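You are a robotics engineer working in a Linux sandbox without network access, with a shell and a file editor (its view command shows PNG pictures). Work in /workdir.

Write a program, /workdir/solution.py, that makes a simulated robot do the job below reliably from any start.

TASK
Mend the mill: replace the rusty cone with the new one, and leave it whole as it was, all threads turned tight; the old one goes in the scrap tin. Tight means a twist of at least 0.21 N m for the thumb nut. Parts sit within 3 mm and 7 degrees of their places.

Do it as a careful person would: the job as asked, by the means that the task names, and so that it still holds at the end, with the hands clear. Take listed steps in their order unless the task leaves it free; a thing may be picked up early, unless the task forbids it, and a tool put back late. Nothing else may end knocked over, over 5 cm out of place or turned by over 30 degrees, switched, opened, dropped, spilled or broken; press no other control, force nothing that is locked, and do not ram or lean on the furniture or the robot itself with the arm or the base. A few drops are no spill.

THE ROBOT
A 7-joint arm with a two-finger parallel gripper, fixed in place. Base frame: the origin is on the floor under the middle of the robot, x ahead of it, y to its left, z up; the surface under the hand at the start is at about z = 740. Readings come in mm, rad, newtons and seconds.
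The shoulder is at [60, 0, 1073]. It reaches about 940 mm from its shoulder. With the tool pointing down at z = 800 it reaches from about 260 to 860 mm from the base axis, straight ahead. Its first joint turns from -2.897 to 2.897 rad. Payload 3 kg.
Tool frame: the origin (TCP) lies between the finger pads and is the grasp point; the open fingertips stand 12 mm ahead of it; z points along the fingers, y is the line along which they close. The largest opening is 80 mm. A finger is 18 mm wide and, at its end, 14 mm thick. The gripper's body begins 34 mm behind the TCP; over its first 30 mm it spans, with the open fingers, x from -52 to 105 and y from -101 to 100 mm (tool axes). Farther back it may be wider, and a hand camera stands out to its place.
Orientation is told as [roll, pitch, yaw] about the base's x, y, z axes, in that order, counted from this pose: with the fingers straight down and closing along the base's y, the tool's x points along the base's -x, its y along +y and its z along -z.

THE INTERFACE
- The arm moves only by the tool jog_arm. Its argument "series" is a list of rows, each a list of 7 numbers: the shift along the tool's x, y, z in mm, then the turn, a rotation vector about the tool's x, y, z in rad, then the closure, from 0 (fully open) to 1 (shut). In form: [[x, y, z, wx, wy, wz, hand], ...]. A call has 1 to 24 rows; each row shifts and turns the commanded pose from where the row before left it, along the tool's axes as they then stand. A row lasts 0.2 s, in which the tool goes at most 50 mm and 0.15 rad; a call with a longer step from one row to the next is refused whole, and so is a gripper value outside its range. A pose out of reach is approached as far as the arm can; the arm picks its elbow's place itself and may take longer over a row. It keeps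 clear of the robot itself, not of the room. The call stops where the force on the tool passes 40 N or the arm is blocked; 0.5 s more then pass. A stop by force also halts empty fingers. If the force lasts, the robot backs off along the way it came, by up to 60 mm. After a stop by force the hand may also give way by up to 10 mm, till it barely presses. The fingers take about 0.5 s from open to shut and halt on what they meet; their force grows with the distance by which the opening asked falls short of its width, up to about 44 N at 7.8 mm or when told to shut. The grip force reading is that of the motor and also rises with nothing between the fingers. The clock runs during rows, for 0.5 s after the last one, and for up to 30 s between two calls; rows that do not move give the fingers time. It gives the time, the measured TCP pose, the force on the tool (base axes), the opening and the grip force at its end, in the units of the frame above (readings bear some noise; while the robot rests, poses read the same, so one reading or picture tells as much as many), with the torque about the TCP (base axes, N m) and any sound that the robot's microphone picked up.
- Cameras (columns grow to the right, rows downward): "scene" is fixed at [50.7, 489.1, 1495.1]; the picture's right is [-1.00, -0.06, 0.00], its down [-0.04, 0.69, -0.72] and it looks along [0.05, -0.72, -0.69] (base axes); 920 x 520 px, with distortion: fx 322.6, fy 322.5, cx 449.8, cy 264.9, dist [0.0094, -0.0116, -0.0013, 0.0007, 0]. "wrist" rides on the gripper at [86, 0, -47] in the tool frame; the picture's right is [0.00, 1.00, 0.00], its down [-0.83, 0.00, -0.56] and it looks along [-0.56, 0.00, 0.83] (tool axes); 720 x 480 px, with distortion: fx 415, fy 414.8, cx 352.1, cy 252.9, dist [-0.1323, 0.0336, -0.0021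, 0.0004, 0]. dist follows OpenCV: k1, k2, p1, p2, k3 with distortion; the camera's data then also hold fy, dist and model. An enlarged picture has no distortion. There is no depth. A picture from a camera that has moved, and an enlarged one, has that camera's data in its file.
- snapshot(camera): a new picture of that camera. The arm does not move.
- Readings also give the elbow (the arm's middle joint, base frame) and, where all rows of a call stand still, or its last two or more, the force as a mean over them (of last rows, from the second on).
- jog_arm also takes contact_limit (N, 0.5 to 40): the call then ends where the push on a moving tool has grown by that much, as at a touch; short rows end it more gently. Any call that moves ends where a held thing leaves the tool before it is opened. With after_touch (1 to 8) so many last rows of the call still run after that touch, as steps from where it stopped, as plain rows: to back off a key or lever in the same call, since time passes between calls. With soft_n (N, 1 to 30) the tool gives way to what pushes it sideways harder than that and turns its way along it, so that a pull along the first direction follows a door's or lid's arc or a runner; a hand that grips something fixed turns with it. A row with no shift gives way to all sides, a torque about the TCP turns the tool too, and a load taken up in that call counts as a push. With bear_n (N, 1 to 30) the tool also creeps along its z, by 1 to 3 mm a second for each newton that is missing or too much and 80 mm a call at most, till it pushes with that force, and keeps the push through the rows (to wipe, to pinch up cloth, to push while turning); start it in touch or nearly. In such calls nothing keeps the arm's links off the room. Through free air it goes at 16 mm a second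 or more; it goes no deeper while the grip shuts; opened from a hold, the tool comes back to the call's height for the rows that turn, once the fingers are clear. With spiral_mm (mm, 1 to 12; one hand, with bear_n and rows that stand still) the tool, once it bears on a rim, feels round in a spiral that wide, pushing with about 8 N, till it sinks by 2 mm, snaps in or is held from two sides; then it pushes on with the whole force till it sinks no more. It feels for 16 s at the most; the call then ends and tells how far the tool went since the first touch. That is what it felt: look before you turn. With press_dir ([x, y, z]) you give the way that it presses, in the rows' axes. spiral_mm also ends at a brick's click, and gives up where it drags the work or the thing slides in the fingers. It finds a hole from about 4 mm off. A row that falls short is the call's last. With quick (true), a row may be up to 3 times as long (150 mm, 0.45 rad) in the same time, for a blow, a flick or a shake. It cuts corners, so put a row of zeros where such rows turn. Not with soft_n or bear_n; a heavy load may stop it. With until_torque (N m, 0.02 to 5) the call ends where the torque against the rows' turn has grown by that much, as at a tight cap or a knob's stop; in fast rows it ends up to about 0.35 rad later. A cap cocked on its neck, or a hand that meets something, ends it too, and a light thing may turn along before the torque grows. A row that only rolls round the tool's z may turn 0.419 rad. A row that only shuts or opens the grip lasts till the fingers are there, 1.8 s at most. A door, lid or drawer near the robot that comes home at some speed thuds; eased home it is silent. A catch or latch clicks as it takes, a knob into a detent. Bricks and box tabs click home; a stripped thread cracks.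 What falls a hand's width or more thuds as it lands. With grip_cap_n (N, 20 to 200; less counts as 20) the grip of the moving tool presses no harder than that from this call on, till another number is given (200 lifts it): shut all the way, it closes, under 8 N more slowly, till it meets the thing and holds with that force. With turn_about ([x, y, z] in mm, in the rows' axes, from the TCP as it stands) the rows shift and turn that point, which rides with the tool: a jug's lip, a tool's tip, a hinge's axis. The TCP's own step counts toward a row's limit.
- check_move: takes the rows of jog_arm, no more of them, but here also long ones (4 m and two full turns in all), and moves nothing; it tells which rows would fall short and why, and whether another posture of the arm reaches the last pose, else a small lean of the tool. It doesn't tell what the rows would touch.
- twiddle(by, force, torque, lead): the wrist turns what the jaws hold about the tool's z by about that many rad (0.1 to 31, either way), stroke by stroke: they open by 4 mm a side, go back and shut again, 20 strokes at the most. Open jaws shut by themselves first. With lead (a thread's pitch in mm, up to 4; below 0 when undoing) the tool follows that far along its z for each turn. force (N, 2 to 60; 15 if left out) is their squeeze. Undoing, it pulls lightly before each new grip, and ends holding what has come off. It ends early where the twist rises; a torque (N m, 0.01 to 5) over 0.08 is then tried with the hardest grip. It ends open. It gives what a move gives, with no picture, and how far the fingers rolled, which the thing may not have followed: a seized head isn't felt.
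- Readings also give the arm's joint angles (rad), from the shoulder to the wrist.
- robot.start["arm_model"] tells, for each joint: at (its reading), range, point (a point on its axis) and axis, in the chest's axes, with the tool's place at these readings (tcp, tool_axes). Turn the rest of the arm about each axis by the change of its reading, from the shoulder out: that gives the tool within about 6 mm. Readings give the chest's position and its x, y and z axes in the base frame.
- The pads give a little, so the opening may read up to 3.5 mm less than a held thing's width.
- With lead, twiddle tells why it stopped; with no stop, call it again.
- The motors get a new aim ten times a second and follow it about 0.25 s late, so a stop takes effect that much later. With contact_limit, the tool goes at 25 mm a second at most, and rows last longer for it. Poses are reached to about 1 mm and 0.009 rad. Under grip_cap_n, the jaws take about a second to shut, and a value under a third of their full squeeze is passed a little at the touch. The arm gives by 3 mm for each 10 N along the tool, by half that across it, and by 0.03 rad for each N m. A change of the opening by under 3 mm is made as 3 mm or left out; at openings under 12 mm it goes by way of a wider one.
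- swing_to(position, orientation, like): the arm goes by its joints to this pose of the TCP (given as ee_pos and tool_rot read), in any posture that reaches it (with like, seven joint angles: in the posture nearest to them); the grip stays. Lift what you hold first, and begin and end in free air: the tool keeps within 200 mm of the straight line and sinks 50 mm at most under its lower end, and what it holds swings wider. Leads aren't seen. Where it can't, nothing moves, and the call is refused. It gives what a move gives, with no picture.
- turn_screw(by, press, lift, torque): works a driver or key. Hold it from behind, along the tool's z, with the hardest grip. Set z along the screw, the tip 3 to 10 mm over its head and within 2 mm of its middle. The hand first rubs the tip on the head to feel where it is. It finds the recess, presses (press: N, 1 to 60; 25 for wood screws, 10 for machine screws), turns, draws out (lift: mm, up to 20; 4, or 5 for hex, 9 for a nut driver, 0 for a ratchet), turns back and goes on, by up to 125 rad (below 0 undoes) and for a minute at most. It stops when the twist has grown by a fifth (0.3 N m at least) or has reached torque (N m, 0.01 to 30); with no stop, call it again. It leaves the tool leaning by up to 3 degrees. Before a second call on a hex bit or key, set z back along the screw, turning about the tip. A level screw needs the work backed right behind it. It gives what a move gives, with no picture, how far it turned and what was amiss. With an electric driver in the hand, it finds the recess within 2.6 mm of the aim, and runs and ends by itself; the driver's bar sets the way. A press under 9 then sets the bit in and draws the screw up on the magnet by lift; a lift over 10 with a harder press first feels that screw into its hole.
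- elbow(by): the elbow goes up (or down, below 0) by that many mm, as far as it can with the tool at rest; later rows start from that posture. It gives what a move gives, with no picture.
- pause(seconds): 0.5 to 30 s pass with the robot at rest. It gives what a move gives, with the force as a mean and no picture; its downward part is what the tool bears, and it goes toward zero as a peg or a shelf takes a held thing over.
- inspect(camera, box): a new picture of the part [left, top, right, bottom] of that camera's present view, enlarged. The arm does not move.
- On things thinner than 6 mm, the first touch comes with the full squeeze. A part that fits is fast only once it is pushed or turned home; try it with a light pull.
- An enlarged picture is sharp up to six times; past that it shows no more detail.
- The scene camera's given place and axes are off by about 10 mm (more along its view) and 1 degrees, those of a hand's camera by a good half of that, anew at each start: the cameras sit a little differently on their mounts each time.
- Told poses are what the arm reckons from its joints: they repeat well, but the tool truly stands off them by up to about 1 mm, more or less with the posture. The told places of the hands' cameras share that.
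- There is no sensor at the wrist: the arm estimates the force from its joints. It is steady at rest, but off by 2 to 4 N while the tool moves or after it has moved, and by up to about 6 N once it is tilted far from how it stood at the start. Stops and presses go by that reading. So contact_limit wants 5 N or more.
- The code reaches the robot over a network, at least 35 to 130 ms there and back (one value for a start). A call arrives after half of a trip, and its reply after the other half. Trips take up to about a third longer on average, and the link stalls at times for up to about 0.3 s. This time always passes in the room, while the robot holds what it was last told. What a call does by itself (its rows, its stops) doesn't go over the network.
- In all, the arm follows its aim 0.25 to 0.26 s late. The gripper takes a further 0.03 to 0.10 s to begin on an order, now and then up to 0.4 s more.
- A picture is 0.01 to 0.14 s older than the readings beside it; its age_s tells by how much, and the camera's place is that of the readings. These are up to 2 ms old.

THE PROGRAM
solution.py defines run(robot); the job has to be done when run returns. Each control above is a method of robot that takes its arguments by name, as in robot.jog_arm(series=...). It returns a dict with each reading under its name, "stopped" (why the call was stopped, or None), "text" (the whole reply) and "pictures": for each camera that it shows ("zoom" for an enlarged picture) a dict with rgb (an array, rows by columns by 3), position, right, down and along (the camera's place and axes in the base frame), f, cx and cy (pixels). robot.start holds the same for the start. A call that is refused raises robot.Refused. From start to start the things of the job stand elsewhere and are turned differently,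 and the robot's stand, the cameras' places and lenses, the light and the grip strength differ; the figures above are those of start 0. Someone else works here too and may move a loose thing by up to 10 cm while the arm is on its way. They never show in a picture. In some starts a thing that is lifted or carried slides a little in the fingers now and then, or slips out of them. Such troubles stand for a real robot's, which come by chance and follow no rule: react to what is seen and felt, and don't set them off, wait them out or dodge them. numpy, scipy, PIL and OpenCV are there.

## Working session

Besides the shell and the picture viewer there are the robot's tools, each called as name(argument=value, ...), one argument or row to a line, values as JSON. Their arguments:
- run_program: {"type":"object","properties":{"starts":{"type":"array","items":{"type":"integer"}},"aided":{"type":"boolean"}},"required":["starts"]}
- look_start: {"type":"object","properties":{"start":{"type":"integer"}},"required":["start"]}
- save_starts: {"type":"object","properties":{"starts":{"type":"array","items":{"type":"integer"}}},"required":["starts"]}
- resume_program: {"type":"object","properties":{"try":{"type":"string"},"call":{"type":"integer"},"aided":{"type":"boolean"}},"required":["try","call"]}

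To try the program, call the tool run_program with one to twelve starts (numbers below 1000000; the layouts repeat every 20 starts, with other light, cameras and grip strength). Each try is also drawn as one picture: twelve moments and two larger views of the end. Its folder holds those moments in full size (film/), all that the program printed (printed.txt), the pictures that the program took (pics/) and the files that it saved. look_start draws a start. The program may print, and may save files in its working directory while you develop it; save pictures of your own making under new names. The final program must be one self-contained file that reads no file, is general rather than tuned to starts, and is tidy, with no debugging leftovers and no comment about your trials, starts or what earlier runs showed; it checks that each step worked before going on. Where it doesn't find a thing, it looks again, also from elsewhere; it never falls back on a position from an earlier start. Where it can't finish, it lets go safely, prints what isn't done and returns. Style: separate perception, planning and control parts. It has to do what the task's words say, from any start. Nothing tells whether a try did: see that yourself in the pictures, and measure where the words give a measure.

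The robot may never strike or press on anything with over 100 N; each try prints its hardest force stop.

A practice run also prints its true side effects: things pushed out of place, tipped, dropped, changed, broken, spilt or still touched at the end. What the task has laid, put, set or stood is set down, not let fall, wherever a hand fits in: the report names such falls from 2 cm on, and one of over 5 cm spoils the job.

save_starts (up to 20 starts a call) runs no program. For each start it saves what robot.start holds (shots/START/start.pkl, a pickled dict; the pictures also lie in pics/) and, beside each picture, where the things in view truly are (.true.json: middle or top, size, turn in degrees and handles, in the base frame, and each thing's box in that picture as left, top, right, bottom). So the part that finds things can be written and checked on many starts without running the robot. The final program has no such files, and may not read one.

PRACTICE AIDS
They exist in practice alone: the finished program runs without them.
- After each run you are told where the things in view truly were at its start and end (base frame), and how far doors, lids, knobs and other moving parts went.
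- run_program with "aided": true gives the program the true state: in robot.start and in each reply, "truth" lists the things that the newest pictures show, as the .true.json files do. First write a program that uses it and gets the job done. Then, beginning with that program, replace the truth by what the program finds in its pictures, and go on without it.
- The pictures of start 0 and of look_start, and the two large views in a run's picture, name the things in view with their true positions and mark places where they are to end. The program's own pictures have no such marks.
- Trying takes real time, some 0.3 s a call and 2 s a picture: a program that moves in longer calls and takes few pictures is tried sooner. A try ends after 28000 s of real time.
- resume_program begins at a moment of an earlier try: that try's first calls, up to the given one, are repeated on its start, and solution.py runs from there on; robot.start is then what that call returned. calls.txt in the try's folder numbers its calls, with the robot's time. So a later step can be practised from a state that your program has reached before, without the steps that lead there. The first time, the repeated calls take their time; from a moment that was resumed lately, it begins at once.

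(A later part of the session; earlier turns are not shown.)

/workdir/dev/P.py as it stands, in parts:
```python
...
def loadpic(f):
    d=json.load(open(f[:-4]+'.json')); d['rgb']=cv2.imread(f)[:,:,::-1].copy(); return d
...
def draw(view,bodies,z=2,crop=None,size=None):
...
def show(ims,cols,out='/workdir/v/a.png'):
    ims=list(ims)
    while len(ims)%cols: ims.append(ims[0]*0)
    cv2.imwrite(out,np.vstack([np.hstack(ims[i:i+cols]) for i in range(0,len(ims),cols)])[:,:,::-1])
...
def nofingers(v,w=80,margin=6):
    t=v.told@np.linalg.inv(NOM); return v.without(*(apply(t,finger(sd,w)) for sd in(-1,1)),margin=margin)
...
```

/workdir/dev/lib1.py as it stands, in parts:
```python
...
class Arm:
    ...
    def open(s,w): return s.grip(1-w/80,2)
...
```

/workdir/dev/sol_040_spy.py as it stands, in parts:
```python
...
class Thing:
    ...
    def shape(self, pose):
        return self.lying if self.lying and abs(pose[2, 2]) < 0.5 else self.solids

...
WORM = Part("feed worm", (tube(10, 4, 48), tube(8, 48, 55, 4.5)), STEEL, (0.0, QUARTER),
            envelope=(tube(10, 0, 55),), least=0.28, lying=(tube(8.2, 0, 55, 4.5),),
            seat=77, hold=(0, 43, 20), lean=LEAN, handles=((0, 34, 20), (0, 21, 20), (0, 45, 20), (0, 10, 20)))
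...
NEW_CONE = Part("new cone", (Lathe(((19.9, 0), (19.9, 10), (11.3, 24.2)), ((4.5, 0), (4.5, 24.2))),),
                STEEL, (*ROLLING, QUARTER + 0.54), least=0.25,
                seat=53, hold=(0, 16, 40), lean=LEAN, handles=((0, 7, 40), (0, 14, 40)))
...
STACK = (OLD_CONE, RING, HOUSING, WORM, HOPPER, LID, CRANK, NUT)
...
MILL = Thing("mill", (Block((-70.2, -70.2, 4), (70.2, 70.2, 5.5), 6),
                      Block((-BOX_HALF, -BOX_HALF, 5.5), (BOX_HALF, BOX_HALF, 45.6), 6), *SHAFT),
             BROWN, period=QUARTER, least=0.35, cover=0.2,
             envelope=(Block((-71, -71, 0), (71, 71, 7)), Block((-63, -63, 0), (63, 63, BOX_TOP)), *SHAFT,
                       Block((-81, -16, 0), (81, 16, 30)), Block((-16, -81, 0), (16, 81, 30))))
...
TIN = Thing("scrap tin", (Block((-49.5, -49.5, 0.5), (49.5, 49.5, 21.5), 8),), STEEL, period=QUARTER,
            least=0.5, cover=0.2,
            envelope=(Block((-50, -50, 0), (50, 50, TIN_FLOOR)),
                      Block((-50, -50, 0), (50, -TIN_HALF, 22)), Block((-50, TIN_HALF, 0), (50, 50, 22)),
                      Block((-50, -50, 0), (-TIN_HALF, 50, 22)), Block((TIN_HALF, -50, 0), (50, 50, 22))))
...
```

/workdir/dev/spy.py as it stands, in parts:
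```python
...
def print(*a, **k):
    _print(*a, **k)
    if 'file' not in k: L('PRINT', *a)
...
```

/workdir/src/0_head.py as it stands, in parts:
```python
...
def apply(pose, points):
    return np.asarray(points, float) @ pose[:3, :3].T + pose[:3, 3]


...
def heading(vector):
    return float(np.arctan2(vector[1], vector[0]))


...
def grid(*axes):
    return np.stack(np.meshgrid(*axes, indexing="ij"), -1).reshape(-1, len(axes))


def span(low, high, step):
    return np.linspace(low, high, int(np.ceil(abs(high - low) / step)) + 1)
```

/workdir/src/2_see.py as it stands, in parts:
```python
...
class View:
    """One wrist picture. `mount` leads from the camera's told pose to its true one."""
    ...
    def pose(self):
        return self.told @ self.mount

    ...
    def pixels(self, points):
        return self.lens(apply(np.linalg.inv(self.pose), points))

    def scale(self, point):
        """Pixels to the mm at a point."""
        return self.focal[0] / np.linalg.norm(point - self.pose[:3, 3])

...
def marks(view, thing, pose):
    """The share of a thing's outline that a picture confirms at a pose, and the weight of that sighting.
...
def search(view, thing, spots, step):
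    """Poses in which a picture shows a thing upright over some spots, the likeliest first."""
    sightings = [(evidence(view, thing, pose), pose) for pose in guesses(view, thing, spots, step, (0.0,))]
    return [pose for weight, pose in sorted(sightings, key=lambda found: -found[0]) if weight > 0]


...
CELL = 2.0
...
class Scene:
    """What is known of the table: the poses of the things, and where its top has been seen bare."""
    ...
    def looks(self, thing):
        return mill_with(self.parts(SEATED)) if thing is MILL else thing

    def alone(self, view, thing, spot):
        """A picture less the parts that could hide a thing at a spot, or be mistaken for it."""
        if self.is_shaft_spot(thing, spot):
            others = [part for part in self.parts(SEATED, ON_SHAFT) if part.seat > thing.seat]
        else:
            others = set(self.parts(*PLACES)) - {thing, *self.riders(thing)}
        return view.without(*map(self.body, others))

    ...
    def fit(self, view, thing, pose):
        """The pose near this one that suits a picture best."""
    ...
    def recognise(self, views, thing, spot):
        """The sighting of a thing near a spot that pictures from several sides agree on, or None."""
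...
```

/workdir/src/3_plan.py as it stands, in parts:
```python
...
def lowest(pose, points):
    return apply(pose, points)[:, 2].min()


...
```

```bash
cd /workdir; cat dev/spy.py; cat dev/drop.py; cat dev/P.py; cat dev/mc.py; cat dev/ev.sh; ls runs | tail -30
```

```text
# ---------------- dev wrapper ----------------
import time as _time, traceback as _tb, json as _json, pickle as _pk
np.set_printoptions(precision=1, suppress=True, linewidth=200)
_LOG = open('log.txt', 'w'); _TR = {}; _S = {'t': 0, 'n': 0, 'pic': 0, 'job': None}
_NAMES = {'thumb nut': 'thumb nut', 'crank': 'mill crank', 'hopper': 'seed hopper', 'lid': 'hopper lid', 'feed worm': 'feed worm', 'housing': 'mill housing',
          'grinding ring': 'grinding ring', 'new cone': 'cone', 'rusty cone': 'rusty cone', 'scrap tin': 'scrap tin'}
_MID = {'thumb nut': (0, 0, 9), 'crank': (31, 0, 17), 'hopper': (0, 0, 28), 'lid': (0, 0, 12), 'feed worm': (0, 0, 27.5), 'housing': (0, 0, 26),
        'grinding ring': (0, 0, 13), 'new cone': (0, 0, 12), 'rusty cone': (0, 0, 12), 'scrap tin': (0, 0, 4)}
def L(*a):
    print('%6.1f #%d' % (_S['t'], _S['n']), *a, file=_LOG, flush=True)
def _err(th, pose):
    t = _TR.get(_NAMES.get(th.name))
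    if t is None: return ''
    return 'err %s tilt %s/%.0f yaw %s/%.0f%s' % (apply(pose, _MID[th.name]) - t['centre'], t.get('tilt'), np.degrees(np.arccos(min(1, pose[2, 2]))), t.get('yaw'), np.degrees(heading(pose[:, 0])), '' if t['n'] >= _S['n'] - 1 else ' OLD')
class _Proxy:
    def __init__(s, r): s._r = r; s.start = r.start; s.Refused = r.Refused
    def __getattr__(s, name):
        f = getattr(s._r, name)
        def call(**kw):
            if _S['n'] > _S.get('limit', 900): raise KeyboardInterrupt('call limit')
            rep = f(**kw); _S['n'] += 1; _S['t'] = rep.get('time', _S['t'])
            for t in rep.get('truth', []):
                if 'centre' in t: _TR[t['name']] = dict(t, n=_S['n'])
            if name == 'snapshot': _S['pic'] += 1
            elif name == 'check_move':
                if 'would fall short' in rep: L('   check_move', str(rep['would fall short'])[:300])
            else:
                o = {k: v for k, v in kw.items() if k != 'series'}
                L('     .', name, len(kw.get('series', [])), o or '', rep['ee_pos'], rep['tool_rot'], 'F', rep['wrist_force'], 'w', rep['width'], 'g', rep['gripper_force'], (rep['stopped'] or '')[:140], rep.get('fingers rolled', ''), rep.get('heard', ''), 'q3 %.1f elb %.0f' % (rep['joint angles'][2], rep['elbow'][2]))
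            return rep
        return call
def _wrap(cls, name, before=None, after=None):
    f = getattr(cls, name)
    def g(s, *a, **k):
        if before: before(s, *a, **k)
        r = f(s, *a, **k)
        if after: after(s, r, *a, **k)
        return r
    setattr(cls, name, g)
for _n in ('take', 'set_down', 'seat', 'find', 'bring', 'work_in', 'free_hand', 'screw_on', 'unscrew', 'finish', 'drag_out', 'tighten', 'straighten_crank'):
    _wrap(Job, _n, lambda s, *a, _n=_n, **k: L('==', _n, *[getattr(x, 'name', x) for x in a]))
def _conf(s, r, view, th):
    p = s.poses.get(th); look = mill_with(s.parts(SEATED)) if th is MILL else th
    L('  confirm', th.name, r, 'pic', _S['pic'], *(() if p is None else (p[:3, 3], 'sup %.2f' % support(s.alone(view, th, s.spot_of(th)), look.shape(p), p)[0], s.place_of(th) if isinstance(th, Part) else '%.1f' % np.degrees(heading(p[:, 0])), _err(th, p))))
_wrap(Scene, 'confirm', after=_conf)
def _rec(s, r, views, th, spot):
    p = r.pose if r else None; t = _TR.get(_NAMES.get(th.name))
    L('  recognise', th.name, bool(r), 'pics', _S['pic'] - len(views) + 1, len(views), 'spot', spot, *(('true', t['centre'], t['tilt'], t['yaw']) if t else ()), *(() if p is None else ('sup', np.array([100 * marks(s.alone(v, th, spot), s.looks(th), s.fit(v, th, p))[0] for v in views]).round(), 'w %.0f' % r.weight, th.middle(p), _err(th, p))))
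    _pk.dump(({t.name: p for t, p in _S['poses'].items()}, s.corner, np.packbits(s.bare), s.crank_turn, _S['job'].mount, th.name, spot, _S['pic'], len(views), t), open('rec%d.pkl' % _S['pic'], 'wb'))
_wrap(Scene, 'recognise', lambda s, *a: _S.update(poses=dict(s.poses)), _rec)
def _chg(s, r, view, before, th):
    t = _TR.get(_NAMES.get(th.name)); k = [b for _, b in _S['job'].references].index(before)
    L('  changes', th.name, 'pic', _S['pic'], 'ref', k + 1, [tuple(int(v) for v in p) for p in r[:4]], 'true', t and t['centre'])
    _pk.dump(({t.name: p for t, p in s.poses.items()}, s.corner, np.packbits(s.bare), s.crank_turn, _S['job'].mount, th.name, k + 1, _S['pic'], t), open('chg%d.pkl' % _S['pic'], 'wb'))
_wrap(Scene, 'changes', after=_chg)
def _dump(s, *a, **k):
    sc = s.scene; _pk.dump(({t.name: p for t, p in sc.poses.items()}, sc.corner, np.packbits(sc.bare), sc.crank_turn, s.mount), open('state%d.pkl' % _S['n'], 'wb'))
_wrap(Job, 'bring', _dump)
_wrap(Job, '__init__', lambda s, r: _S.update(job=s))
_wrap(Job, 'lower', after=lambda s, r, st: L('  lower', s.load.part.name, '%.1f' % r))
_wrap(Job, 'finish', after=lambda s, r: L('  crank error %.1f' % np.degrees(s.scene.crank_error())))
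_wrap(Job, 'grasp', lambda s, st, op, ld: L('  grasp', ld.part.name, 'mill' if ld.for_mill else 'any', st[:3], np.degrees(st[3:]), op))
_wrap(Planner, 'taking', after=lambda s, r, part, fm, cur: s.scene is _S['job'].scene and r[0] > 4 and L('  taking cost', part.name, fm, '%.1f' % r[0]))
_wrap(Arm, 'unwind', lambda s: L('== unwind'))
_wrap(Job, 'let_go', lambda s: L('_let_go', _tb.format_exc()[-600:].replace('\n', ' | ')))
_print = print
def print(*a, **k):
    _print(*a, **k)
    if 'file' not in k: L('PRINT', *a)
_RESUME = None
def _load(s):
    f, step, n = _RESUME; _S['n'] = n
    poses, corner, bare, ct, mount = _pk.loads(f); names = {t.name: t for t in (*STACK, NEW_CONE, TIN, MILL)}
    sc = Scene(poses['mill']); sc.corner = corner; axes = [span(st, st + 1280, CELL) for st in corner]; sc.cells = grid(*axes, [sc.table]).reshape(len(axes[0]), -1, 3)
    sc.poses = {names[k]: p for k, p in poses.items()}; sc.bare = np.unpackbits(bare)[:sc.bare.size].reshape(sc.bare.shape); sc.crank_turn = ct
    s.scene = sc; s.planner = Planner(sc); s.mount[:] = mount; s.home = set(sc.parts(SEATED)) - {CRANK}
_run = run
def run(robot):
    t0 = _time.process_time()
    if _RESUME:
        Job.survey = _load
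    try: _run(_Proxy(robot))
    except (Exception, KeyboardInterrupt) as e:
        L(_tb.format_exc()); _print('CRASH', repr(e)[:200], _tb.format_exc().split('\n')[-4])
    L('cpu', _time.process_time() - t0)

# ---- dev: let go of parts in mid-carry, to practise finding them
import os as _os
_RNG = np.random.default_rng(int.from_bytes(_os.urandom(4), 'little'))
_DROPS = {'n': 0, 'which': set(_RNG.choice(np.arange(1, 17), 3, replace=False).tolist())}
_S['limit'] = 900
_travel = Job.travel
def _bring_count(s, *a): _DROPS['n'] += 1
_wrap(Job, 'bring', _bring_count)
def travel(s, goal):
    if s.load and _DROPS['n'] in _DROPS['which']:
        corners = s.planner.route(s.arm.aim, goal, s.points(), laden=True)
        if corners is not None and s.arm.can_follow(corners):
            _DROPS['which'].discard(_DROPS['n'])
            ends = [s.arm.aim, *corners]; lens = np.array([np.linalg.norm((b - a)[:3]) for a, b in zip(ends, ends[1:])]); d = _RNG.uniform(0.1, 0.9) * lens.sum()
            for a, b, l in zip(ends, ends[1:], lens):
                if d < l: s.arm.move(a + (b - a) * d / l); break
                if l > 1: s.arm.move(b)
                d -= l
            L('DROP', s.load.part.name, s.arm.stance[:3]); s.arm.hand(min(s.arm.width + 9, 80)); raise Mishap('dropped')
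    _travel(s, goal)
Job.travel = travel
import sys,glob,json,time,os
os.environ['OPENBLAS_NUM_THREADS']='1'
sys.path.insert(0,'/workdir/dev')
for f in sorted(glob.glob('/workdir/src/[0-9]*.py')): exec(compile(open(f).read(),f,'exec'))
np.set_printoptions(precision=2,suppress=True,linewidth=200)
def loadpic(f):
    d=json.load(open(f[:-4]+'.json')); d['rgb']=cv2.imread(f)[:,:,::-1].copy(); return d
def runpics(d): return [loadpic(f) for f in sorted(glob.glob(d+'/pics/*wrist.png'),key=lambda f:int(f.split('/')[-1].split('_')[0]))]
def draw(view,bodies,z=2,crop=None,size=None):
    im=cv2.resize(view.rgb,None,fx=z,fy=z,interpolation=cv2.INTER_CUBIC); allp=[]
    im[cv2.resize(view.clear,None,fx=z,fy=z)<0.5]//=2
    for solids,pose in bodies:
        _,px,n=image_edges(view,solids,np.linalg.inv(view.pose)@pose,4.0); allp.append(px)
        for p in px: cv2.circle(im,tuple(((p+0.5)*z*8-4).round().astype(int)),7,(0,255,255),-1,cv2.LINE_AA,3)
    if crop is not None:
        p=allp[0]; c=(p.min(0)+p.max(0))/2*z; h=int((np.ptp(p,axis=0).max()/2+crop)*z)
        im=cv2.getRectSubPix(im,(2*h,2*h),tuple(map(float,c)))
    return cv2.resize(im,size,interpolation=cv2.INTER_AREA) if size else im
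def show(ims,cols,out='/workdir/v/a.png'):
    ims=list(ims)
    while len(ims)%cols: ims.append(ims[0]*0)
    cv2.imwrite(out,np.vstack([np.hstack(ims[i:i+cols]) for i in range(0,len(ims),cols)])[:,:,::-1])
NOM=np.eye(4); NOM[:3,:3]=Rotation.from_matrix(np.array([[0,1,0],[-0.827,0,-0.5625],[-0.5625,0,0.827]]).T).as_matrix(); NOM[:3,3]=(85.8,0,-47.3)
def nofingers(v,w=80,margin=6):
    t=v.told@np.linalg.inv(NOM); return v.without(*(apply(t,finger(sd,w)) for sd in(-1,1)),margin=margin)
import pickle
def state(f):
    poses,corner,bare,ct,mount=pickle.load(open(f,'rb')); names={t.name:t for t in (*STACK,NEW_CONE,TIN,MILL)}
    sc=Scene(poses['mill']); sc.corner=corner; axes=[span(st,st+1280,CELL) for st in corner]; sc.cells=grid(*axes,[sc.table]).reshape(len(axes[0]),-1,3)
    sc.poses={names[k]:p for k,p in poses.items()}; sc.bare=np.unpackbits(bare)[:sc.bare.size].reshape(sc.bare.shape); sc.crank_turn=ct; return sc,mount
# Monte Carlo: how often is there no grip for a dropped part?
from P import *
from multiprocessing import Pool
import collections
def case(a):
    f,seed=a; rng=np.random.default_rng(seed); sc,_=state(f); pl=Planner(sc)
    parked=[p for p in sc.parts(ON_TABLE)]
    part=parked[rng.integers(len(parked))]; home=sc.middle(part); del sc.poses[part]; mill=sc.poses[MILL][:3,3]
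    room=Room(sc); h=np.maximum(sc.clutter(),sc.tops(sc.poses))
    for _ in range(200):
        u=np.clip(rng.uniform(-0.3,1.5),0,1); p=mill+(home-mill)*u+np.r_[rng.normal(0,35,2),0]; p[2]=sc.levels(p[None])[0]
        tilt=0.0 if rng.random()<0.5 else part.tilts[rng.integers(len(part.tilts))]
        pose=part.resting(tilt,rng.uniform(0,6.28),p); b=apply(pose,part.bulk)
        if np.all(h[sc.cell(b)]+sc.table<=b[:,2]+1) and (p[2]==sc.table or sc.over(MILL,BOX_HALF-6,p[None])[0] or sc.over(TIN,TIN_HALF,p[None])[0]): break
    else: return None
    sc.poses[part]=pose; cur=stance_at((560,200,1050),0.5,0); t0=time.process_time()
    c,o=pl.taking(part,False,cur); dt=time.process_time()-t0
    res='ok' if o else 'none'
    if not o:
        if hasattr(pl,'dragging'):
            t1=time.process_time(); d=pl.dragging(part,cur); dt=time.process_time()-t1
            if d is None: res+=' nodrag'
            else:
                sc.poses[part]=frame(d[1][:3]-d[0][:3])@pose; res+=' drag-ok' if pl.taking(part,False,cur)[1] else ' drag-no'
    return res,part.name,round(np.degrees(tilt)),sc.place_of(part),(p-mill).round(),dt,f.split('/')[-2],seed
if __name__=='__main__':
    fs=[]
    for d in glob.glob('/workdir/runs/028_*'):
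        s=sorted(glob.glob(d+'/state*.pkl'),key=lambda f:int(f.split('state')[-1][:-4])); fs+=s[2:12]
    fs.sort(); N=int(sys.argv[1]); rng=np.random.default_rng(0)
    with Pool(2) as P_: R=[r for r in P_.map(case,[(fs[rng.integers(len(fs))],i) for i in range(N)]) if r]
    print(collections.Counter(r[0] for r in R),'time',np.percentile([r[5] for r in R],[50,90,100]))
    for r in R:
        if r[0]!='ok': print(*r[:5],*r[6:])
#!/bin/bash
# ev.sh RUN FROMCALL TOCALL [pattern] : compact events
grep -v '     \. ' /workdir/runs/$1*/log.txt | awk -v a=$2 -v b=$3 '{n=substr($2,2)+0} n>=a && n<=b' | grep -E "${4:-.}" | cut -c8- | sed 's/  */ /g; s/ on the table//; s/recognise/R/; s/pics //; s/confirm/C/; s/thumb //g; s/Mishap: //; s/\[ /[/g; s/ yaw [^ ]*$//; s/spot \[[^]]*\] //' | cut -c1-${W:-150}
040_start45
040_start46
040_start47
040_start48
040_start49
040_start50
040_start51
040_start52
041_start13
041_start14
041_start15
041_start16
041_start17
041_start18
041_start19
041_start20
041_start22
041_start27
042_start14
043_start15
044_start0
044_start1
044_start11
044_start12
044_start3
044_start4
044_start5
044_start6
044_start8
044_start9
```

```bash
cd /workdir; grep -n DROP runs/044_start9/log.txt runs/044_start12/log.txt runs/044_start11/log.txt; W=170 dev/ev.sh 044_start9 0 2000 'grasp|recognise|PRINT|DROP|taking' | tail -50
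```

```text
runs/044_start9/log.txt:58: 324.6 #69 DROP crank [588.  398.9 894.9]
runs/044_start9/log.txt:199: 606.3 #211 DROP grinding ring [596.3 212.4 952.6]
runs/044_start12/log.txt:123: 415.0 #131 DROP feed worm [589.8  59.5 920. ]
runs/044_start11/log.txt:41: 318.0 #54 DROP thumb nut [627.9 268.2 927.5]
runs/044_start11/log.txt:139: 490.6 #155 DROP hopper [520.5 147.6 861.5]
#135 grasp hopper mill [660.3 226.5 872.8] [135.2 42. 0. ] 77
#156 grasp feed worm mill [660.3 226.1 859.8] [120.2 42. 0. ] 38
#177 grasp housing mill [660.5 226.4 840.8] [120.2 42. 0. ] 56
#200 grasp grinding ring mill [660.4 226. 825.3] [105.2 42. 0. ] 72
#211 DROP grinding ring [596.3 212.4 952.6]
#212 PRINT dropped.
#231 R grinding ring False 30 4 true [481.0, 205.0, 753.0] 180 -107.0
#248 R grinding ring True 35 4 true [481.0, 205.0, 753.0] 180 -107.0 sup [80. 70. 80. 77.] w 272 [481.9 206.6 752.9] err [0.8 1.6 -0.1] tilt 180/180
#248 taking cost grinding ring False 8.8
#248 grasp grinding ring any [481.8 206.6 752.9] [90. 15. 0.] 72
#276 R grinding ring True 39 4 true [340.0, 285.0, 768.0] 136 -82.0 sup [83. 90. 83. 82.] w 615 [334.2 310.1 752.9] err [-5.9 25.1 -15.1] tilt 136/180 yaw -82.0/0 OLD
#276 taking cost grinding ring False 5.5
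#279 taking cost grinding ring False 5.4
#279 grasp grinding ring any [333.9 310. 752.9] [195. -20. 0.] 72
#309 R grinding ring True 44 4 true [368.0, 154.0, 766.0] 90 -180.0 sup [60. 58. 62. 53.] w 249 [368.4 154.8 766.8] err [0.4 0.9 0.8] tilt 90/90
#309 taking cost grinding ring False 4.8
#312 taking cost grinding ring False 4.3
#312 grasp grinding ring any [368.6 168.1 766.8] [90.2 30. 0. ] 72
#339 R grinding ring True 49 4 true [345.0, -25.0, 767.0] 90 164.0 sup [63. 58. 73. 71.] w 350 [345.7 -24.6 766.8] err [0.7 0.4 -0.2] tilt 90/90
#342 grasp grinding ring any [345.7 -23.5 766.8] [74.4 58. 0. ] 72
#370 R grinding ring True 54 4 true [340.0, 286.0, 754.0] 178 175.0 sup [83. 87. 88. 83.] w 637 [340.5 287.5 752.9] err [0.5 1.5 -1.1] tilt 178/180 yaw 175.0/0 OLD
#370 taking cost grinding ring False 5.6
#373 taking cost grinding ring False 5.2
#373 grasp grinding ring any [340.9 287.4 753.6] [120. -30. 0.] 72
#401 R grinding ring True 59 4 true [341.0, 187.0, 767.0] 90 150.0 sup [63. 65. 63. 72.] w 308 [340.9 187.2 766.8] err [-0.1 0.1 -0.2] tilt 90/90
#404 grasp grinding ring any [341.3 187.9 766.8] [60.6 58. 0. ] 72
#431 R grinding ring True 64 4 true [340.0, 286.0, 753.0] 180 174.0 sup [84. 88. 88. 81.] w 638 [340.2 286.4 752.9] err [0.1 0.4 -0.1] tilt 180/180
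#431 taking cost grinding ring False 5.6
#434 taking cost grinding ring False 5.2
#434 grasp grinding ring any [340.3 287.1 753.6] [120. -30. 0.] 72
#463 R grinding ring True 69 4 true [344.0, 184.0, 767.0] 90 150.0 sup [62. 66. 64. 69.] w 324 [344.8 184.5 766.8] err [0.8 0.4 -0.2] tilt 90/90
#466 grasp grinding ring any [351.4 197. 766.8] [60. 50. 0.] 72
#495 R grinding ring True 74 4 true [339.0, 286.0, 753.0] 179 -166.0 sup [82. 88. 89. 81.] w 651 [339.4 287.5 752.9] err [0.4 1.5 -0.1] tilt 179/180 yaw -166.0/0 OLD
#495 taking cost grinding ring False 5.6
#498 taking cost grinding ring False 5.2
#498 grasp grinding ring any [339.5 287.7 753.6] [120. -30. 0.] 72
#526 R grinding ring True 79 4 true [339.0, 187.0, 767.0] 90 150.0 sup [62. 67. 60. 72.] w 303 [339.8 187.6 766.8] err [0.8 0.6 -0.2] tilt 90/90
#529 grasp grinding ring any [340. 188.3 766.8] [60.1 58. 0. ] 72
#556 R grinding ring True 84 4 true [339.0, 286.0, 753.0] 180 -169.0 sup [83. 87. 88. 82.] w 639 [339.7 286.9 752.9] err [0.7 0.9 -0.1] tilt 180/180
#556 taking cost grinding ring False 5.6
#559 taking cost grinding ring False 5.2
#559 grasp grinding ring any [339.8 287.3 753.6] [120. -30. 0.] 72
#587 R grinding ring True 89 4 true [334.0, 189.0, 766.0] 90 150.0 sup [65. 64. 60. 71.] w 302 [334.8 189.7 766.8] err [0.8 0.6 0.8] tilt 90/90
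#590 grasp grinding ring any [335.4 191.1 766.8] [61.3 58. 0. ] 72
#617 R grinding ring True 94 4 true [338.0, 287.0, 754.0] 179 178.0 sup [83. 87. 88. 83.] w 650 [339. 287.8 752.9] err [1. 0.8 -1.1] tilt 179/180 yaw 178.0/0 OLD
#617 taking cost grinding ring False 5.6
#620 taking cost grinding ring False 5.2
#620 grasp grinding ring any [339. 287.8 753.6] [120. -30. 0.] 72
#648 R grinding ring True 99 4 true [341.0, 186.0, 767.0] 90 150.0 sup [62. 68. 63. 75.] w 313 [341.1 186.5 766.8] err [0.1 0.5 -0.2] tilt 90/90
#650 PRINT Stopped: the grinding ring is not. Not done: the rusty cone is not in the tin; the new cone is not seated; the grinding ring is not seated; the housing is not 
```

```bash
cd /workdir; cat dev/rt.py dev/rv.py dev/pv.py; ls runs/044_start9/*.pkl | tr '\n' ' '
```

```text
# rt.py pattern... : redo recorded recognitions
from P import *
from multiprocessing import Pool
MID = {'thumb nut': (0, 0, 9), 'crank': (31, 0, 17), 'hopper': (0, 0, 28), 'lid': (0, 0, 12), 'feed worm': (0, 0, 27.5), 'housing': (0, 0, 26),'grinding ring': (0, 0, 13), 'new cone': (0, 0, 12), 'rusty cone': (0, 0, 12), 'scrap tin': (0, 0, 4),'mill':(0,0,0)}
NAMES={t.name:t for t in (*STACK,NEW_CONE,TIN,MILL)}
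def load(f):
    poses,corner,bare,ct,mount,name,spot,pic,n,t=pickle.load(open(f,'rb'))
    sc=Scene(poses['mill']); sc.corner=corner; axes=[span(st,st+1280,CELL) for st in corner]; sc.cells=grid(*axes,[sc.table]).reshape(len(axes[0]),-1,3)
    sc.poses={NAMES[k]:p for k,p in poses.items()}; sc.bare=np.unpackbits(bare)[:sc.bare.size].reshape(sc.bare.shape); sc.crank_turn=ct
    fs=sorted(glob.glob(os.path.dirname(f)+'/pics/*wrist.png'),key=lambda f:int(f.split('/')[-1].split('_')[0]))
    views=[nofingers(View(loadpic(p),mount),WID(f,pic)) for p in fs[pic-n+1:pic+1]]
    return sc,views,NAMES[name],spot,t
import re
def WID(f,pic):
    w=80
    for l in open(os.path.dirname(f)+'/log.txt'):
        m=re.search(r' w ([\d.]+) g ',l)
        if m: w=round(float(m.group(1)))
        m=re.search(r'recognise .* pics (\d+) (\d+)',l)
        if m and int(m.group(1))+int(m.group(2))-1==pic: return w
    return w
def one(f):
    sc,views,th,spot,t=load(f); t0=time.process_time(); r=sc.recognise(views,th,spot); dt=time.process_time()-t0
    tag='%s %s'%(f.split('/')[-2].replace('start','')+'/'+f.split('rec')[-1][:-4],th.name[-6:])
    near=t and np.hypot(*(np.array(t['centre'])-spot)[:2])<45
    if not r: return ('MISS ' if near else 'ok   ')+tag+' none %.0fs'%dt
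    p=sc.poses[th]; tilt=np.degrees(np.arccos(np.clip(p[2,2],-1,1))); sup=np.array([100*marks(sc.alone(v,th,spot),sc.looks(th),sc.fit(v,th,p))[0] for v in views]).round().astype(int)
    e=apply(p,MID[th.name])-t['centre'] if t else np.full(3,999)
    dtl=abs(tilt-t['tilt']) if t else 0
    if th is WORM and t: dtl=min(dtl,abs(180-tilt-t['tilt']))
    good=np.linalg.norm(e)<3.5 and dtl<10
    return ('ok   ' if good else 'BAD  ' if near else 'old? ')+tag+' sup %s err %s tilt %s/%.0f z%.0f %.0fs'%(sup,e.round(1) if near else '',t and t['tilt'],tilt,lowest(p,th.bulk)-sc.table,dt)
if __name__=='__main__':
    fs=[]; seen=set()
    for f in sorted((f for a in sys.argv[1:] for f in glob.glob('/workdir/runs/'+a+('' if a.endswith('pkl') else '*/rec*.pkl'))),key=lambda f:(os.path.dirname(f),int(f.split('rec')[-1][:-4]))):
        d=pickle.load(open(f,'rb'))
        key=(os.path.dirname(f),d[5],tuple(d[9]['centre']) if d[9] else None,tuple((d[6][:2]//30).tolist()))
        if d[8]<=3 and key not in seen: fs.append(f); seen.add(key)
    with Pool(2) as P_:
        for r in P_.imap(one,fs): print(r,flush=True)
# rv.py RUN/recN ... : draw recognitions
from rt import *
ims=[]
for a in sys.argv[1:]:
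    r,n=a.split('/'); f=glob.glob('/workdir/runs/%s/rec%s.pkl'%(r.replace('_','_start'),n))[0]
    sc,views,th,spot,t=load(f); ok=sc.recognise(views,th,spot)
    for v in views:
        p=sc.fit(sc.alone(v,th,spot),th,sc.poses[th]) if ok else None
        c=v.pixels(np.array(t['centre']) if t and np.hypot(*(np.array(t['centre'])-spot)[:2])<45 else spot); h=int(v.scale(spot)*np.ptp(th.bulk,axis=0).max()*0.85)*2
        im=draw(sc.alone(v,th,spot),[(th.shape(p),p)] if ok else [],2); ims.append(cv2.resize(cv2.getRectSubPix(im,(2*h,2*h),tuple(map(float,c*2))),(250,250),interpolation=cv2.INTER_AREA))
show(ims,6)
import sys,glob,cv2,numpy as np
# pv.py RUN n n n : tile wrist pictures (numbers as in log 'pic n')
d=glob.glob('/workdir/runs/'+sys.argv[1]+'*')[0]; fs=sorted(glob.glob(d+'/pics/*wrist.png'),key=lambda f:int(f.split('/')[-1].split('_')[0]))
off=1 if fs and fs[0].split('/')[-1].startswith('000') else 0
ims=[]
for a in sys.argv[2:]:
    im=cv2.imread(fs[int(a)-1+off]); cv2.putText(im,a,(5,25),0,0.9,(0,255,0),2); ims.append(cv2.resize(im,(540,360),interpolation=cv2.INTER_AREA) if len(sys.argv)>6 else im)
c=3 if len(ims)>4 else 2
while len(ims)%c: ims.append(ims[0]*0)
cv2.imwrite('/workdir/v/a.png',np.vstack([np.hstack(ims[i:i+c]) for i in range(0,len(ims),c)]))
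runs/044_start9/chg34.pkl runs/044_start9/rec102.pkl runs/044_start9/rec16.pkl runs/044_start9/rec20.pkl runs/044_start9/rec33.pkl runs/044_start9/rec38.pkl runs/044_start9/rec42.pkl runs/044_start9/rec47.pkl runs/044_start9/rec52.pkl runs/044_start9/rec57.pkl runs/044_start9/rec62.pkl runs/044_start9/rec67.pkl runs/044_start9/rec72.pkl runs/044_start9/rec77.pkl runs/044_start9/rec82.pkl runs/044_start9/rec87.pkl runs/044_start9/rec9.pkl runs/044_start9/rec92.pkl runs/044_start9/rec97.pkl runs/044_start9/state111.pkl runs/044_start9/state132.pkl runs/044_start9/state153.pkl runs/044_start9/state174.pkl runs/044_start9/state196.pkl runs/044_start9/state27.pkl runs/044_start9/state54.pkl 
```

```bash
cd /workdir/dev; cat > rt.py <<'E'
# rt.py pattern... : redo recorded recognitions
from P import *
from multiprocessing import Pool
MID = {'thumb nut': (0, 0, 9), 'crank': (31, 0, 17), 'hopper': (0, 0, 28), 'lid': (0, 0, 12), 'feed worm': (0, 0, 27.5), 'housing': (0, 0, 26),'grinding ring': (0, 0, 13), 'new cone': (0, 0, 12), 'rusty cone': (0, 0, 12), 'scrap tin': (0, 0, 4),'mill':(0,0,0)}
NAMES={t.name:t for t in (*STACK,NEW_CONE,TIN,MILL)}
def load(f):
    poses,corner,bare,ct,mount,name,spot,pic,n,t=pickle.load(open(f,'rb'))
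    sc=Scene(poses['mill']); sc.corner=corner; axes=[span(st,st+1280,CELL) for st in corner]; sc.cells=grid(*axes,[sc.table]).reshape(len(axes[0]),-1,3)
    sc.poses={NAMES[k]:p for k,p in poses.items()}; sc.bare=np.unpackbits(bare)[:sc.bare.size].reshape(sc.bare.shape); sc.crank_turn=ct
    fs=sorted(glob.glob(os.path.dirname(f)+'/pics/*wrist.png'),key=lambda f:int(f.split('/')[-1].split('_')[0]))
    views=[nofingers(View(loadpic(p),mount),WID(f,pic)) for p in fs[pic-n+1:pic+1]]
    return sc,views,NAMES[name],spot,t
import re
def WID(f,pic):
    w=80
    for l in open(os.path.dirname(f)+'/log.txt'):
        m=re.search(r' w ([\d.]+) g ',l)
        if m: w=round(float(m.group(1)))
        m=re.search(r'recognise .* pics (\d+) (\d+)',l)
        if m and int(m.group(1))+int(m.group(2))-1==pic: return w
    return w
def one(f):
    sc,views,th,spot,t=load(f); t0=time.process_time(); r=sc.recognise(views,th,spot); dt=time.process_time()-t0
    tag='%s %s'%(f.split('/')[-2].replace('start','')+'/'+f.split('rec')[-1][:-4],th.name[-6:])
    near=t and np.hypot(*(np.array(t['centre'])-spot)[:2])<45
    if not r: return ('MISS ' if near else 'ok   ')+tag+' none %s %.0fs'%(t and t['tilt'],dt)
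    p=r.pose; tilt=np.degrees(np.arccos(np.clip(p[2,2],-1,1))); sup=np.array([100*marks(sc.alone(v,th,spot),sc.looks(th),sc.fit(v,th,p))[0] for v in views]).round().astype(int)
    e=apply(p,MID[th.name])-t['centre'] if t else np.full(3,999)
    dtl=abs(tilt-t['tilt']) if t else 0
    if th is WORM and t: dtl=min(dtl,abs(180-tilt-t['tilt']))
    good=np.linalg.norm(e)<3.5 and dtl<10
    return ('ok   ' if good else 'BAD  ' if near else 'old? ')+tag+' sup %s err %s tilt %s/%.0f axis %.0f yaw %s z%.0f w%.0f %.0fs'%(sup,e.round(1) if near else '',t and t['tilt'],tilt,np.degrees(heading(p[:,2])),t and t['yaw'],lowest(p,th.bulk)-sc.table,r.weight,dt)
if __name__=='__main__':
    fs=[]; seen=set()
    for f in sorted((f for a in sys.argv[1:] for f in glob.glob('/workdir/runs/'+a+('' if a.endswith('pkl') else '*/rec*.pkl'))),key=lambda f:(os.path.dirname(f),int(f.split('rec')[-1][:-4]))):
        d=pickle.load(open(f,'rb'))
        key=(os.path.dirname(f),d[5],tuple(d[9]['centre']) if d[9] else None,tuple((d[6][:2]//30).tolist()))
        if key not in seen: fs.append(f); seen.add(key)
    with Pool(2) as P_:
        for r in P_.imap(one,fs): print(r,flush=True)
E
cat > rv.py <<'E'
# rv.py RUN/recN ... : draw recognitions
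from rt import *
ims=[]
for a in sys.argv[1:]:
    r,n=a.split('/'); f=glob.glob('/workdir/runs/%s/rec%s.pkl'%(r.replace('_','_start'),n))[0]
    sc,views,th,spot,t=load(f); ok=sc.recognise(views,th,spot)
    if ok: print(a,'axis',ok.pose[:3,2],ok.weight)
    for v in (views+views)[:4]:
        p=sc.fit(sc.alone(v,th,spot),th,ok.pose) if ok else None
        c=v.pixels(np.array(t['centre']) if t and np.hypot(*(np.array(t['centre'])-spot)[:2])<45 else spot); h=int(v.scale(spot)*np.ptp(th.bulk,axis=0).max()*0.85)*2
        im=draw(sc.alone(v,th,spot),[(th.shape(p),p)] if ok else [],2); ims.append(cv2.resize(cv2.getRectSubPix(im,(2*h,2*h),tuple(map(float,c*2))),(300,300),interpolation=cv2.INTER_AREA))
show(ims,4)
E
python3 rv.py 044_9/47 044_9/52 044_9/62
```

```text
044_9/47 axis [ 0.01 -1.    0.  ] 248.82558358764805
044_9/52 axis [0.27 0.96 0.  ] 349.57952683444097
044_9/62 axis [0.5  0.87 0.  ] 307.7669335530873
```

View /workdir/v/a.png

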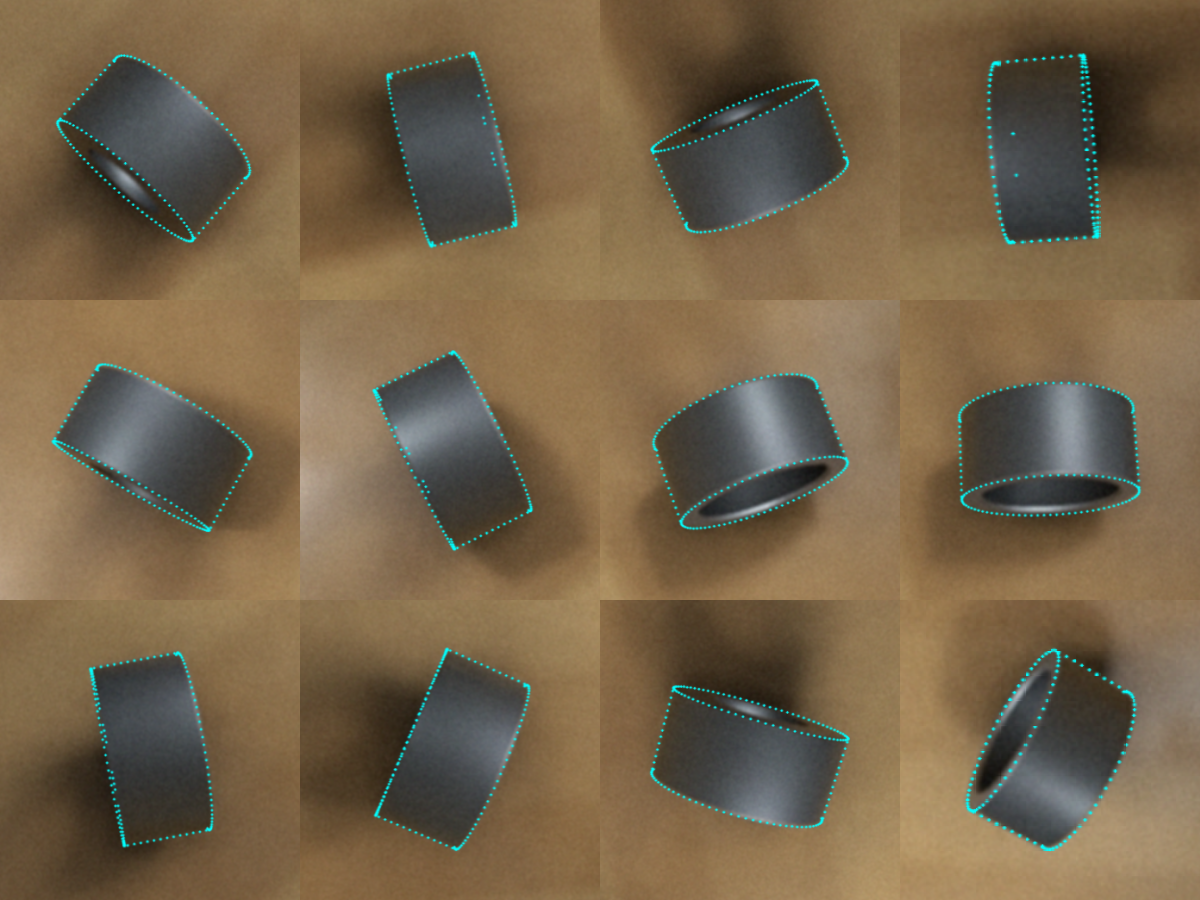

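```bash
cd /workdir; W=190 dev/ev.sh 044_start12 128 2000 'grasp|recognise|PRINT|DROP|taking|drag|lower' | head -70; cd dev; python3 rv.py 044_11/32
```

```text
#131 DROP feed worm [589.8 59.5 920. ]
#132 PRINT dropped.
#146 R feed worm True 19 4 true [587.0, 59.0, 767.0] 0 -97.0 sup [78. 81. 81. 66.] w 400 [587. 58.8 767.8] err [0. -0.2 0.8] tilt 0/0
#149 grasp housing mill [709.9 125.1 841.3] [120. 42. 0.] 56
#163 lower housing 0.3
#172 grasp grinding ring mill [710. 124.9 825.8] [105. 42. 0.] 72
#185 lower grinding ring -0.1
#193 grasp rusty cone mill [710. 124.9 809.3] [105. 42. 5.7] 58
#211 lower rusty cone 1.3
#216 taking cost new cone True inf
#216 taking cost new cone False 4.2
#219 taking cost new cone True inf
#219 grasp new cone any [825.1 128.7 754.3] [-15. 4. 0.] 58
#234 lower new cone -0.3
#248 R new cone True 31 4 true [551.0, 365.0, 752.0] 0 -168.0 sup [49. 65. 64. 56.] w 282 [551.2 364.5 752.4] err [0.2 -0.5 0.3] tilt 0/0
#251 grasp new cone mill [551. 365. 756.3] [120. 42. 0.] 58
#271 lower new cone 4.1
#280 grasp grinding ring mill [429.9 104. 772.8] [105.5 42. 0. ] 72
#298 lower grinding ring 0.1
#307 grasp housing mill [551.3 -96.2 793.3] [105.1 42. 0. ] 56
#324 lower housing 0.5
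#329 taking cost feed worm True inf
#329 taking cost feed worm False inf
#332 taking cost feed worm True inf
#332 taking cost feed worm False inf
#332 == drag_out feed worm
#359 R feed worm True 45 4 true [601.0, 93.0, 750.0] 90 -22.0 sup [38. 31. 43. 40.] w 79 [601. 93.5 750.3] err [-0. 0.5 0.3] tilt 90/90
#359 taking cost feed worm False inf
#362 taking cost feed worm False inf
#362 == drag_out feed worm
#386 R feed worm False 50 4 true [599.0, 100.0, 750.0] 90 -23.0
#405 R feed worm True 55 4 true [599.0, 100.0, 750.0] 90 -23.0 sup [35. 36. 39. 32.] w 71 [599.1 100.6 750.3] err [0.1 0.6 0.3] tilt 90/90
#405 taking cost feed worm False inf
#408 taking cost feed worm False inf
#408 == drag_out feed worm
#436 R feed worm True 60 4 true [592.0, 107.0, 750.0] 90 157.0 sup [34. 40. 47. 38.] w 89 [592.3 106.7 750.3] err [0.3 -0.3 0.3] tilt 90/90
#436 taking cost feed worm False 8.0
#441 taking cost feed worm False 7.5
#441 grasp feed worm any [589.9 100.8 750.8] [67.4 0. 0. ] 38
#455 lower feed worm 2.5
#470 R feed worm True 65 4 true [550.0, -51.0, 750.0] 90 172.0 sup [39. 42. 44. 38.] w 99 [550.3 -50.8 750.3] err [0.3 0.2 0.3] tilt 90/90
#470 taking cost feed worm False 4.7
#474 grasp feed worm any [552. -44.1 752. ] [-98.5 8. 0. ] 38
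#478 PRINT the arm was stopped in row 5: the force on the tool changed by as much as was asked; the commanded pose now lies on the row's line, as far along as the tool got.
#492 R feed worm True 70 4 true [550.0, -51.0, 750.0] 90 172.0 sup [42. 39. 47. 40.] w 106 [550.8 -50.6 750.3] err [0.8 0.4 0.3] tilt 90/90
#492 taking cost feed worm False 5.3
#492 grasp feed worm any [551.7 -44.2 752.3] [81.6 -10. 0. ] 38
#496 PRINT the arm was stopped in row 5: the force on the tool changed by as much as was asked; the commanded pose now lies on the row's line, as far along as the tool got.
#510 R feed worm True 74 4 true [550.0, -51.0, 750.0] 90 172.0 sup [43. 39. 41. 39.] w 106 [550.5 -50.6 750.3] err [0.5 0.4 0.3] tilt 90/90
#510 taking cost feed worm False 6.0
#510 grasp feed worm any [551.4 -44.2 754.5] [-98. 42. 0.] 38
#522 lower feed worm 0.1
#536 R feed worm True 78 4 true [550.0, -54.0, 750.0] 90 172.0 sup [44. 39. 45. 40.] w 103 [549.8 -53.2 750.3] err [-0.2 0.8 0.3] tilt 90/90
#536 taking cost feed worm False 5.8
#541 taking cost feed worm False 4.8
#541 grasp feed worm any [551.1 -46.8 754.5] [-96.6 42. 0. ] 38
#552 lower feed worm 0.1
#566 R feed worm True 83 4 true [550.0, -55.0, 750.0] 90 174.0 sup [44. 40. 47. 40.] w 106 [549.6 -54.7 750.3] err [-0.4 0.3 0.3] tilt 90/90
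#566 taking cost feed worm False 5.8
#570 taking cost feed worm False 4.5
#570 grasp feed worm any [553.6 -60.2 754.1] [-96.2 30. 0. ] 38
#581 lower feed worm -0.0
#595 R feed worm True 88 4 true [548.0, -54.0, 750.0] 90 173.0 sup [47. 41. 44. 41.] w 103 [547.2 -53.4 750.3] err [-0.8 0.6 0.3] tilt 90/90
#595 taking cost feed worm False 5.8
#599 taking cost feed worm False 4.5
#599 grasp feed worm any [547. -59.6 754.1] [-96.6 30. 0. ] 38
#605 PRINT the fingers missed the feed worm.
#620 R feed worm True 93 4 true [562.0, -3.0, 750.0] 90 159.0 sup [45. 38. 46. 36.] w 75 [562.4 -3.3 749.5] err [0.4 -0.3 -0.5] tilt 90/95
#635 R feed worm True 98 4 true [562.0, -3.0, 750.0] 90 159.0 sup [16. 43. 54. 34.] w 32 [482.6 -25.1 781.7] err [-79.4 -22.1 31.7] tilt 90/88
#648 R feed worm True 102 4 true [562.0, -3.0, 750.0] 90 159.0 sup [41. 43. 46. 45.] w 91 [562.4 -3.1 750.3] err [0.4 -0.1 0.3] tilt 90/90
```

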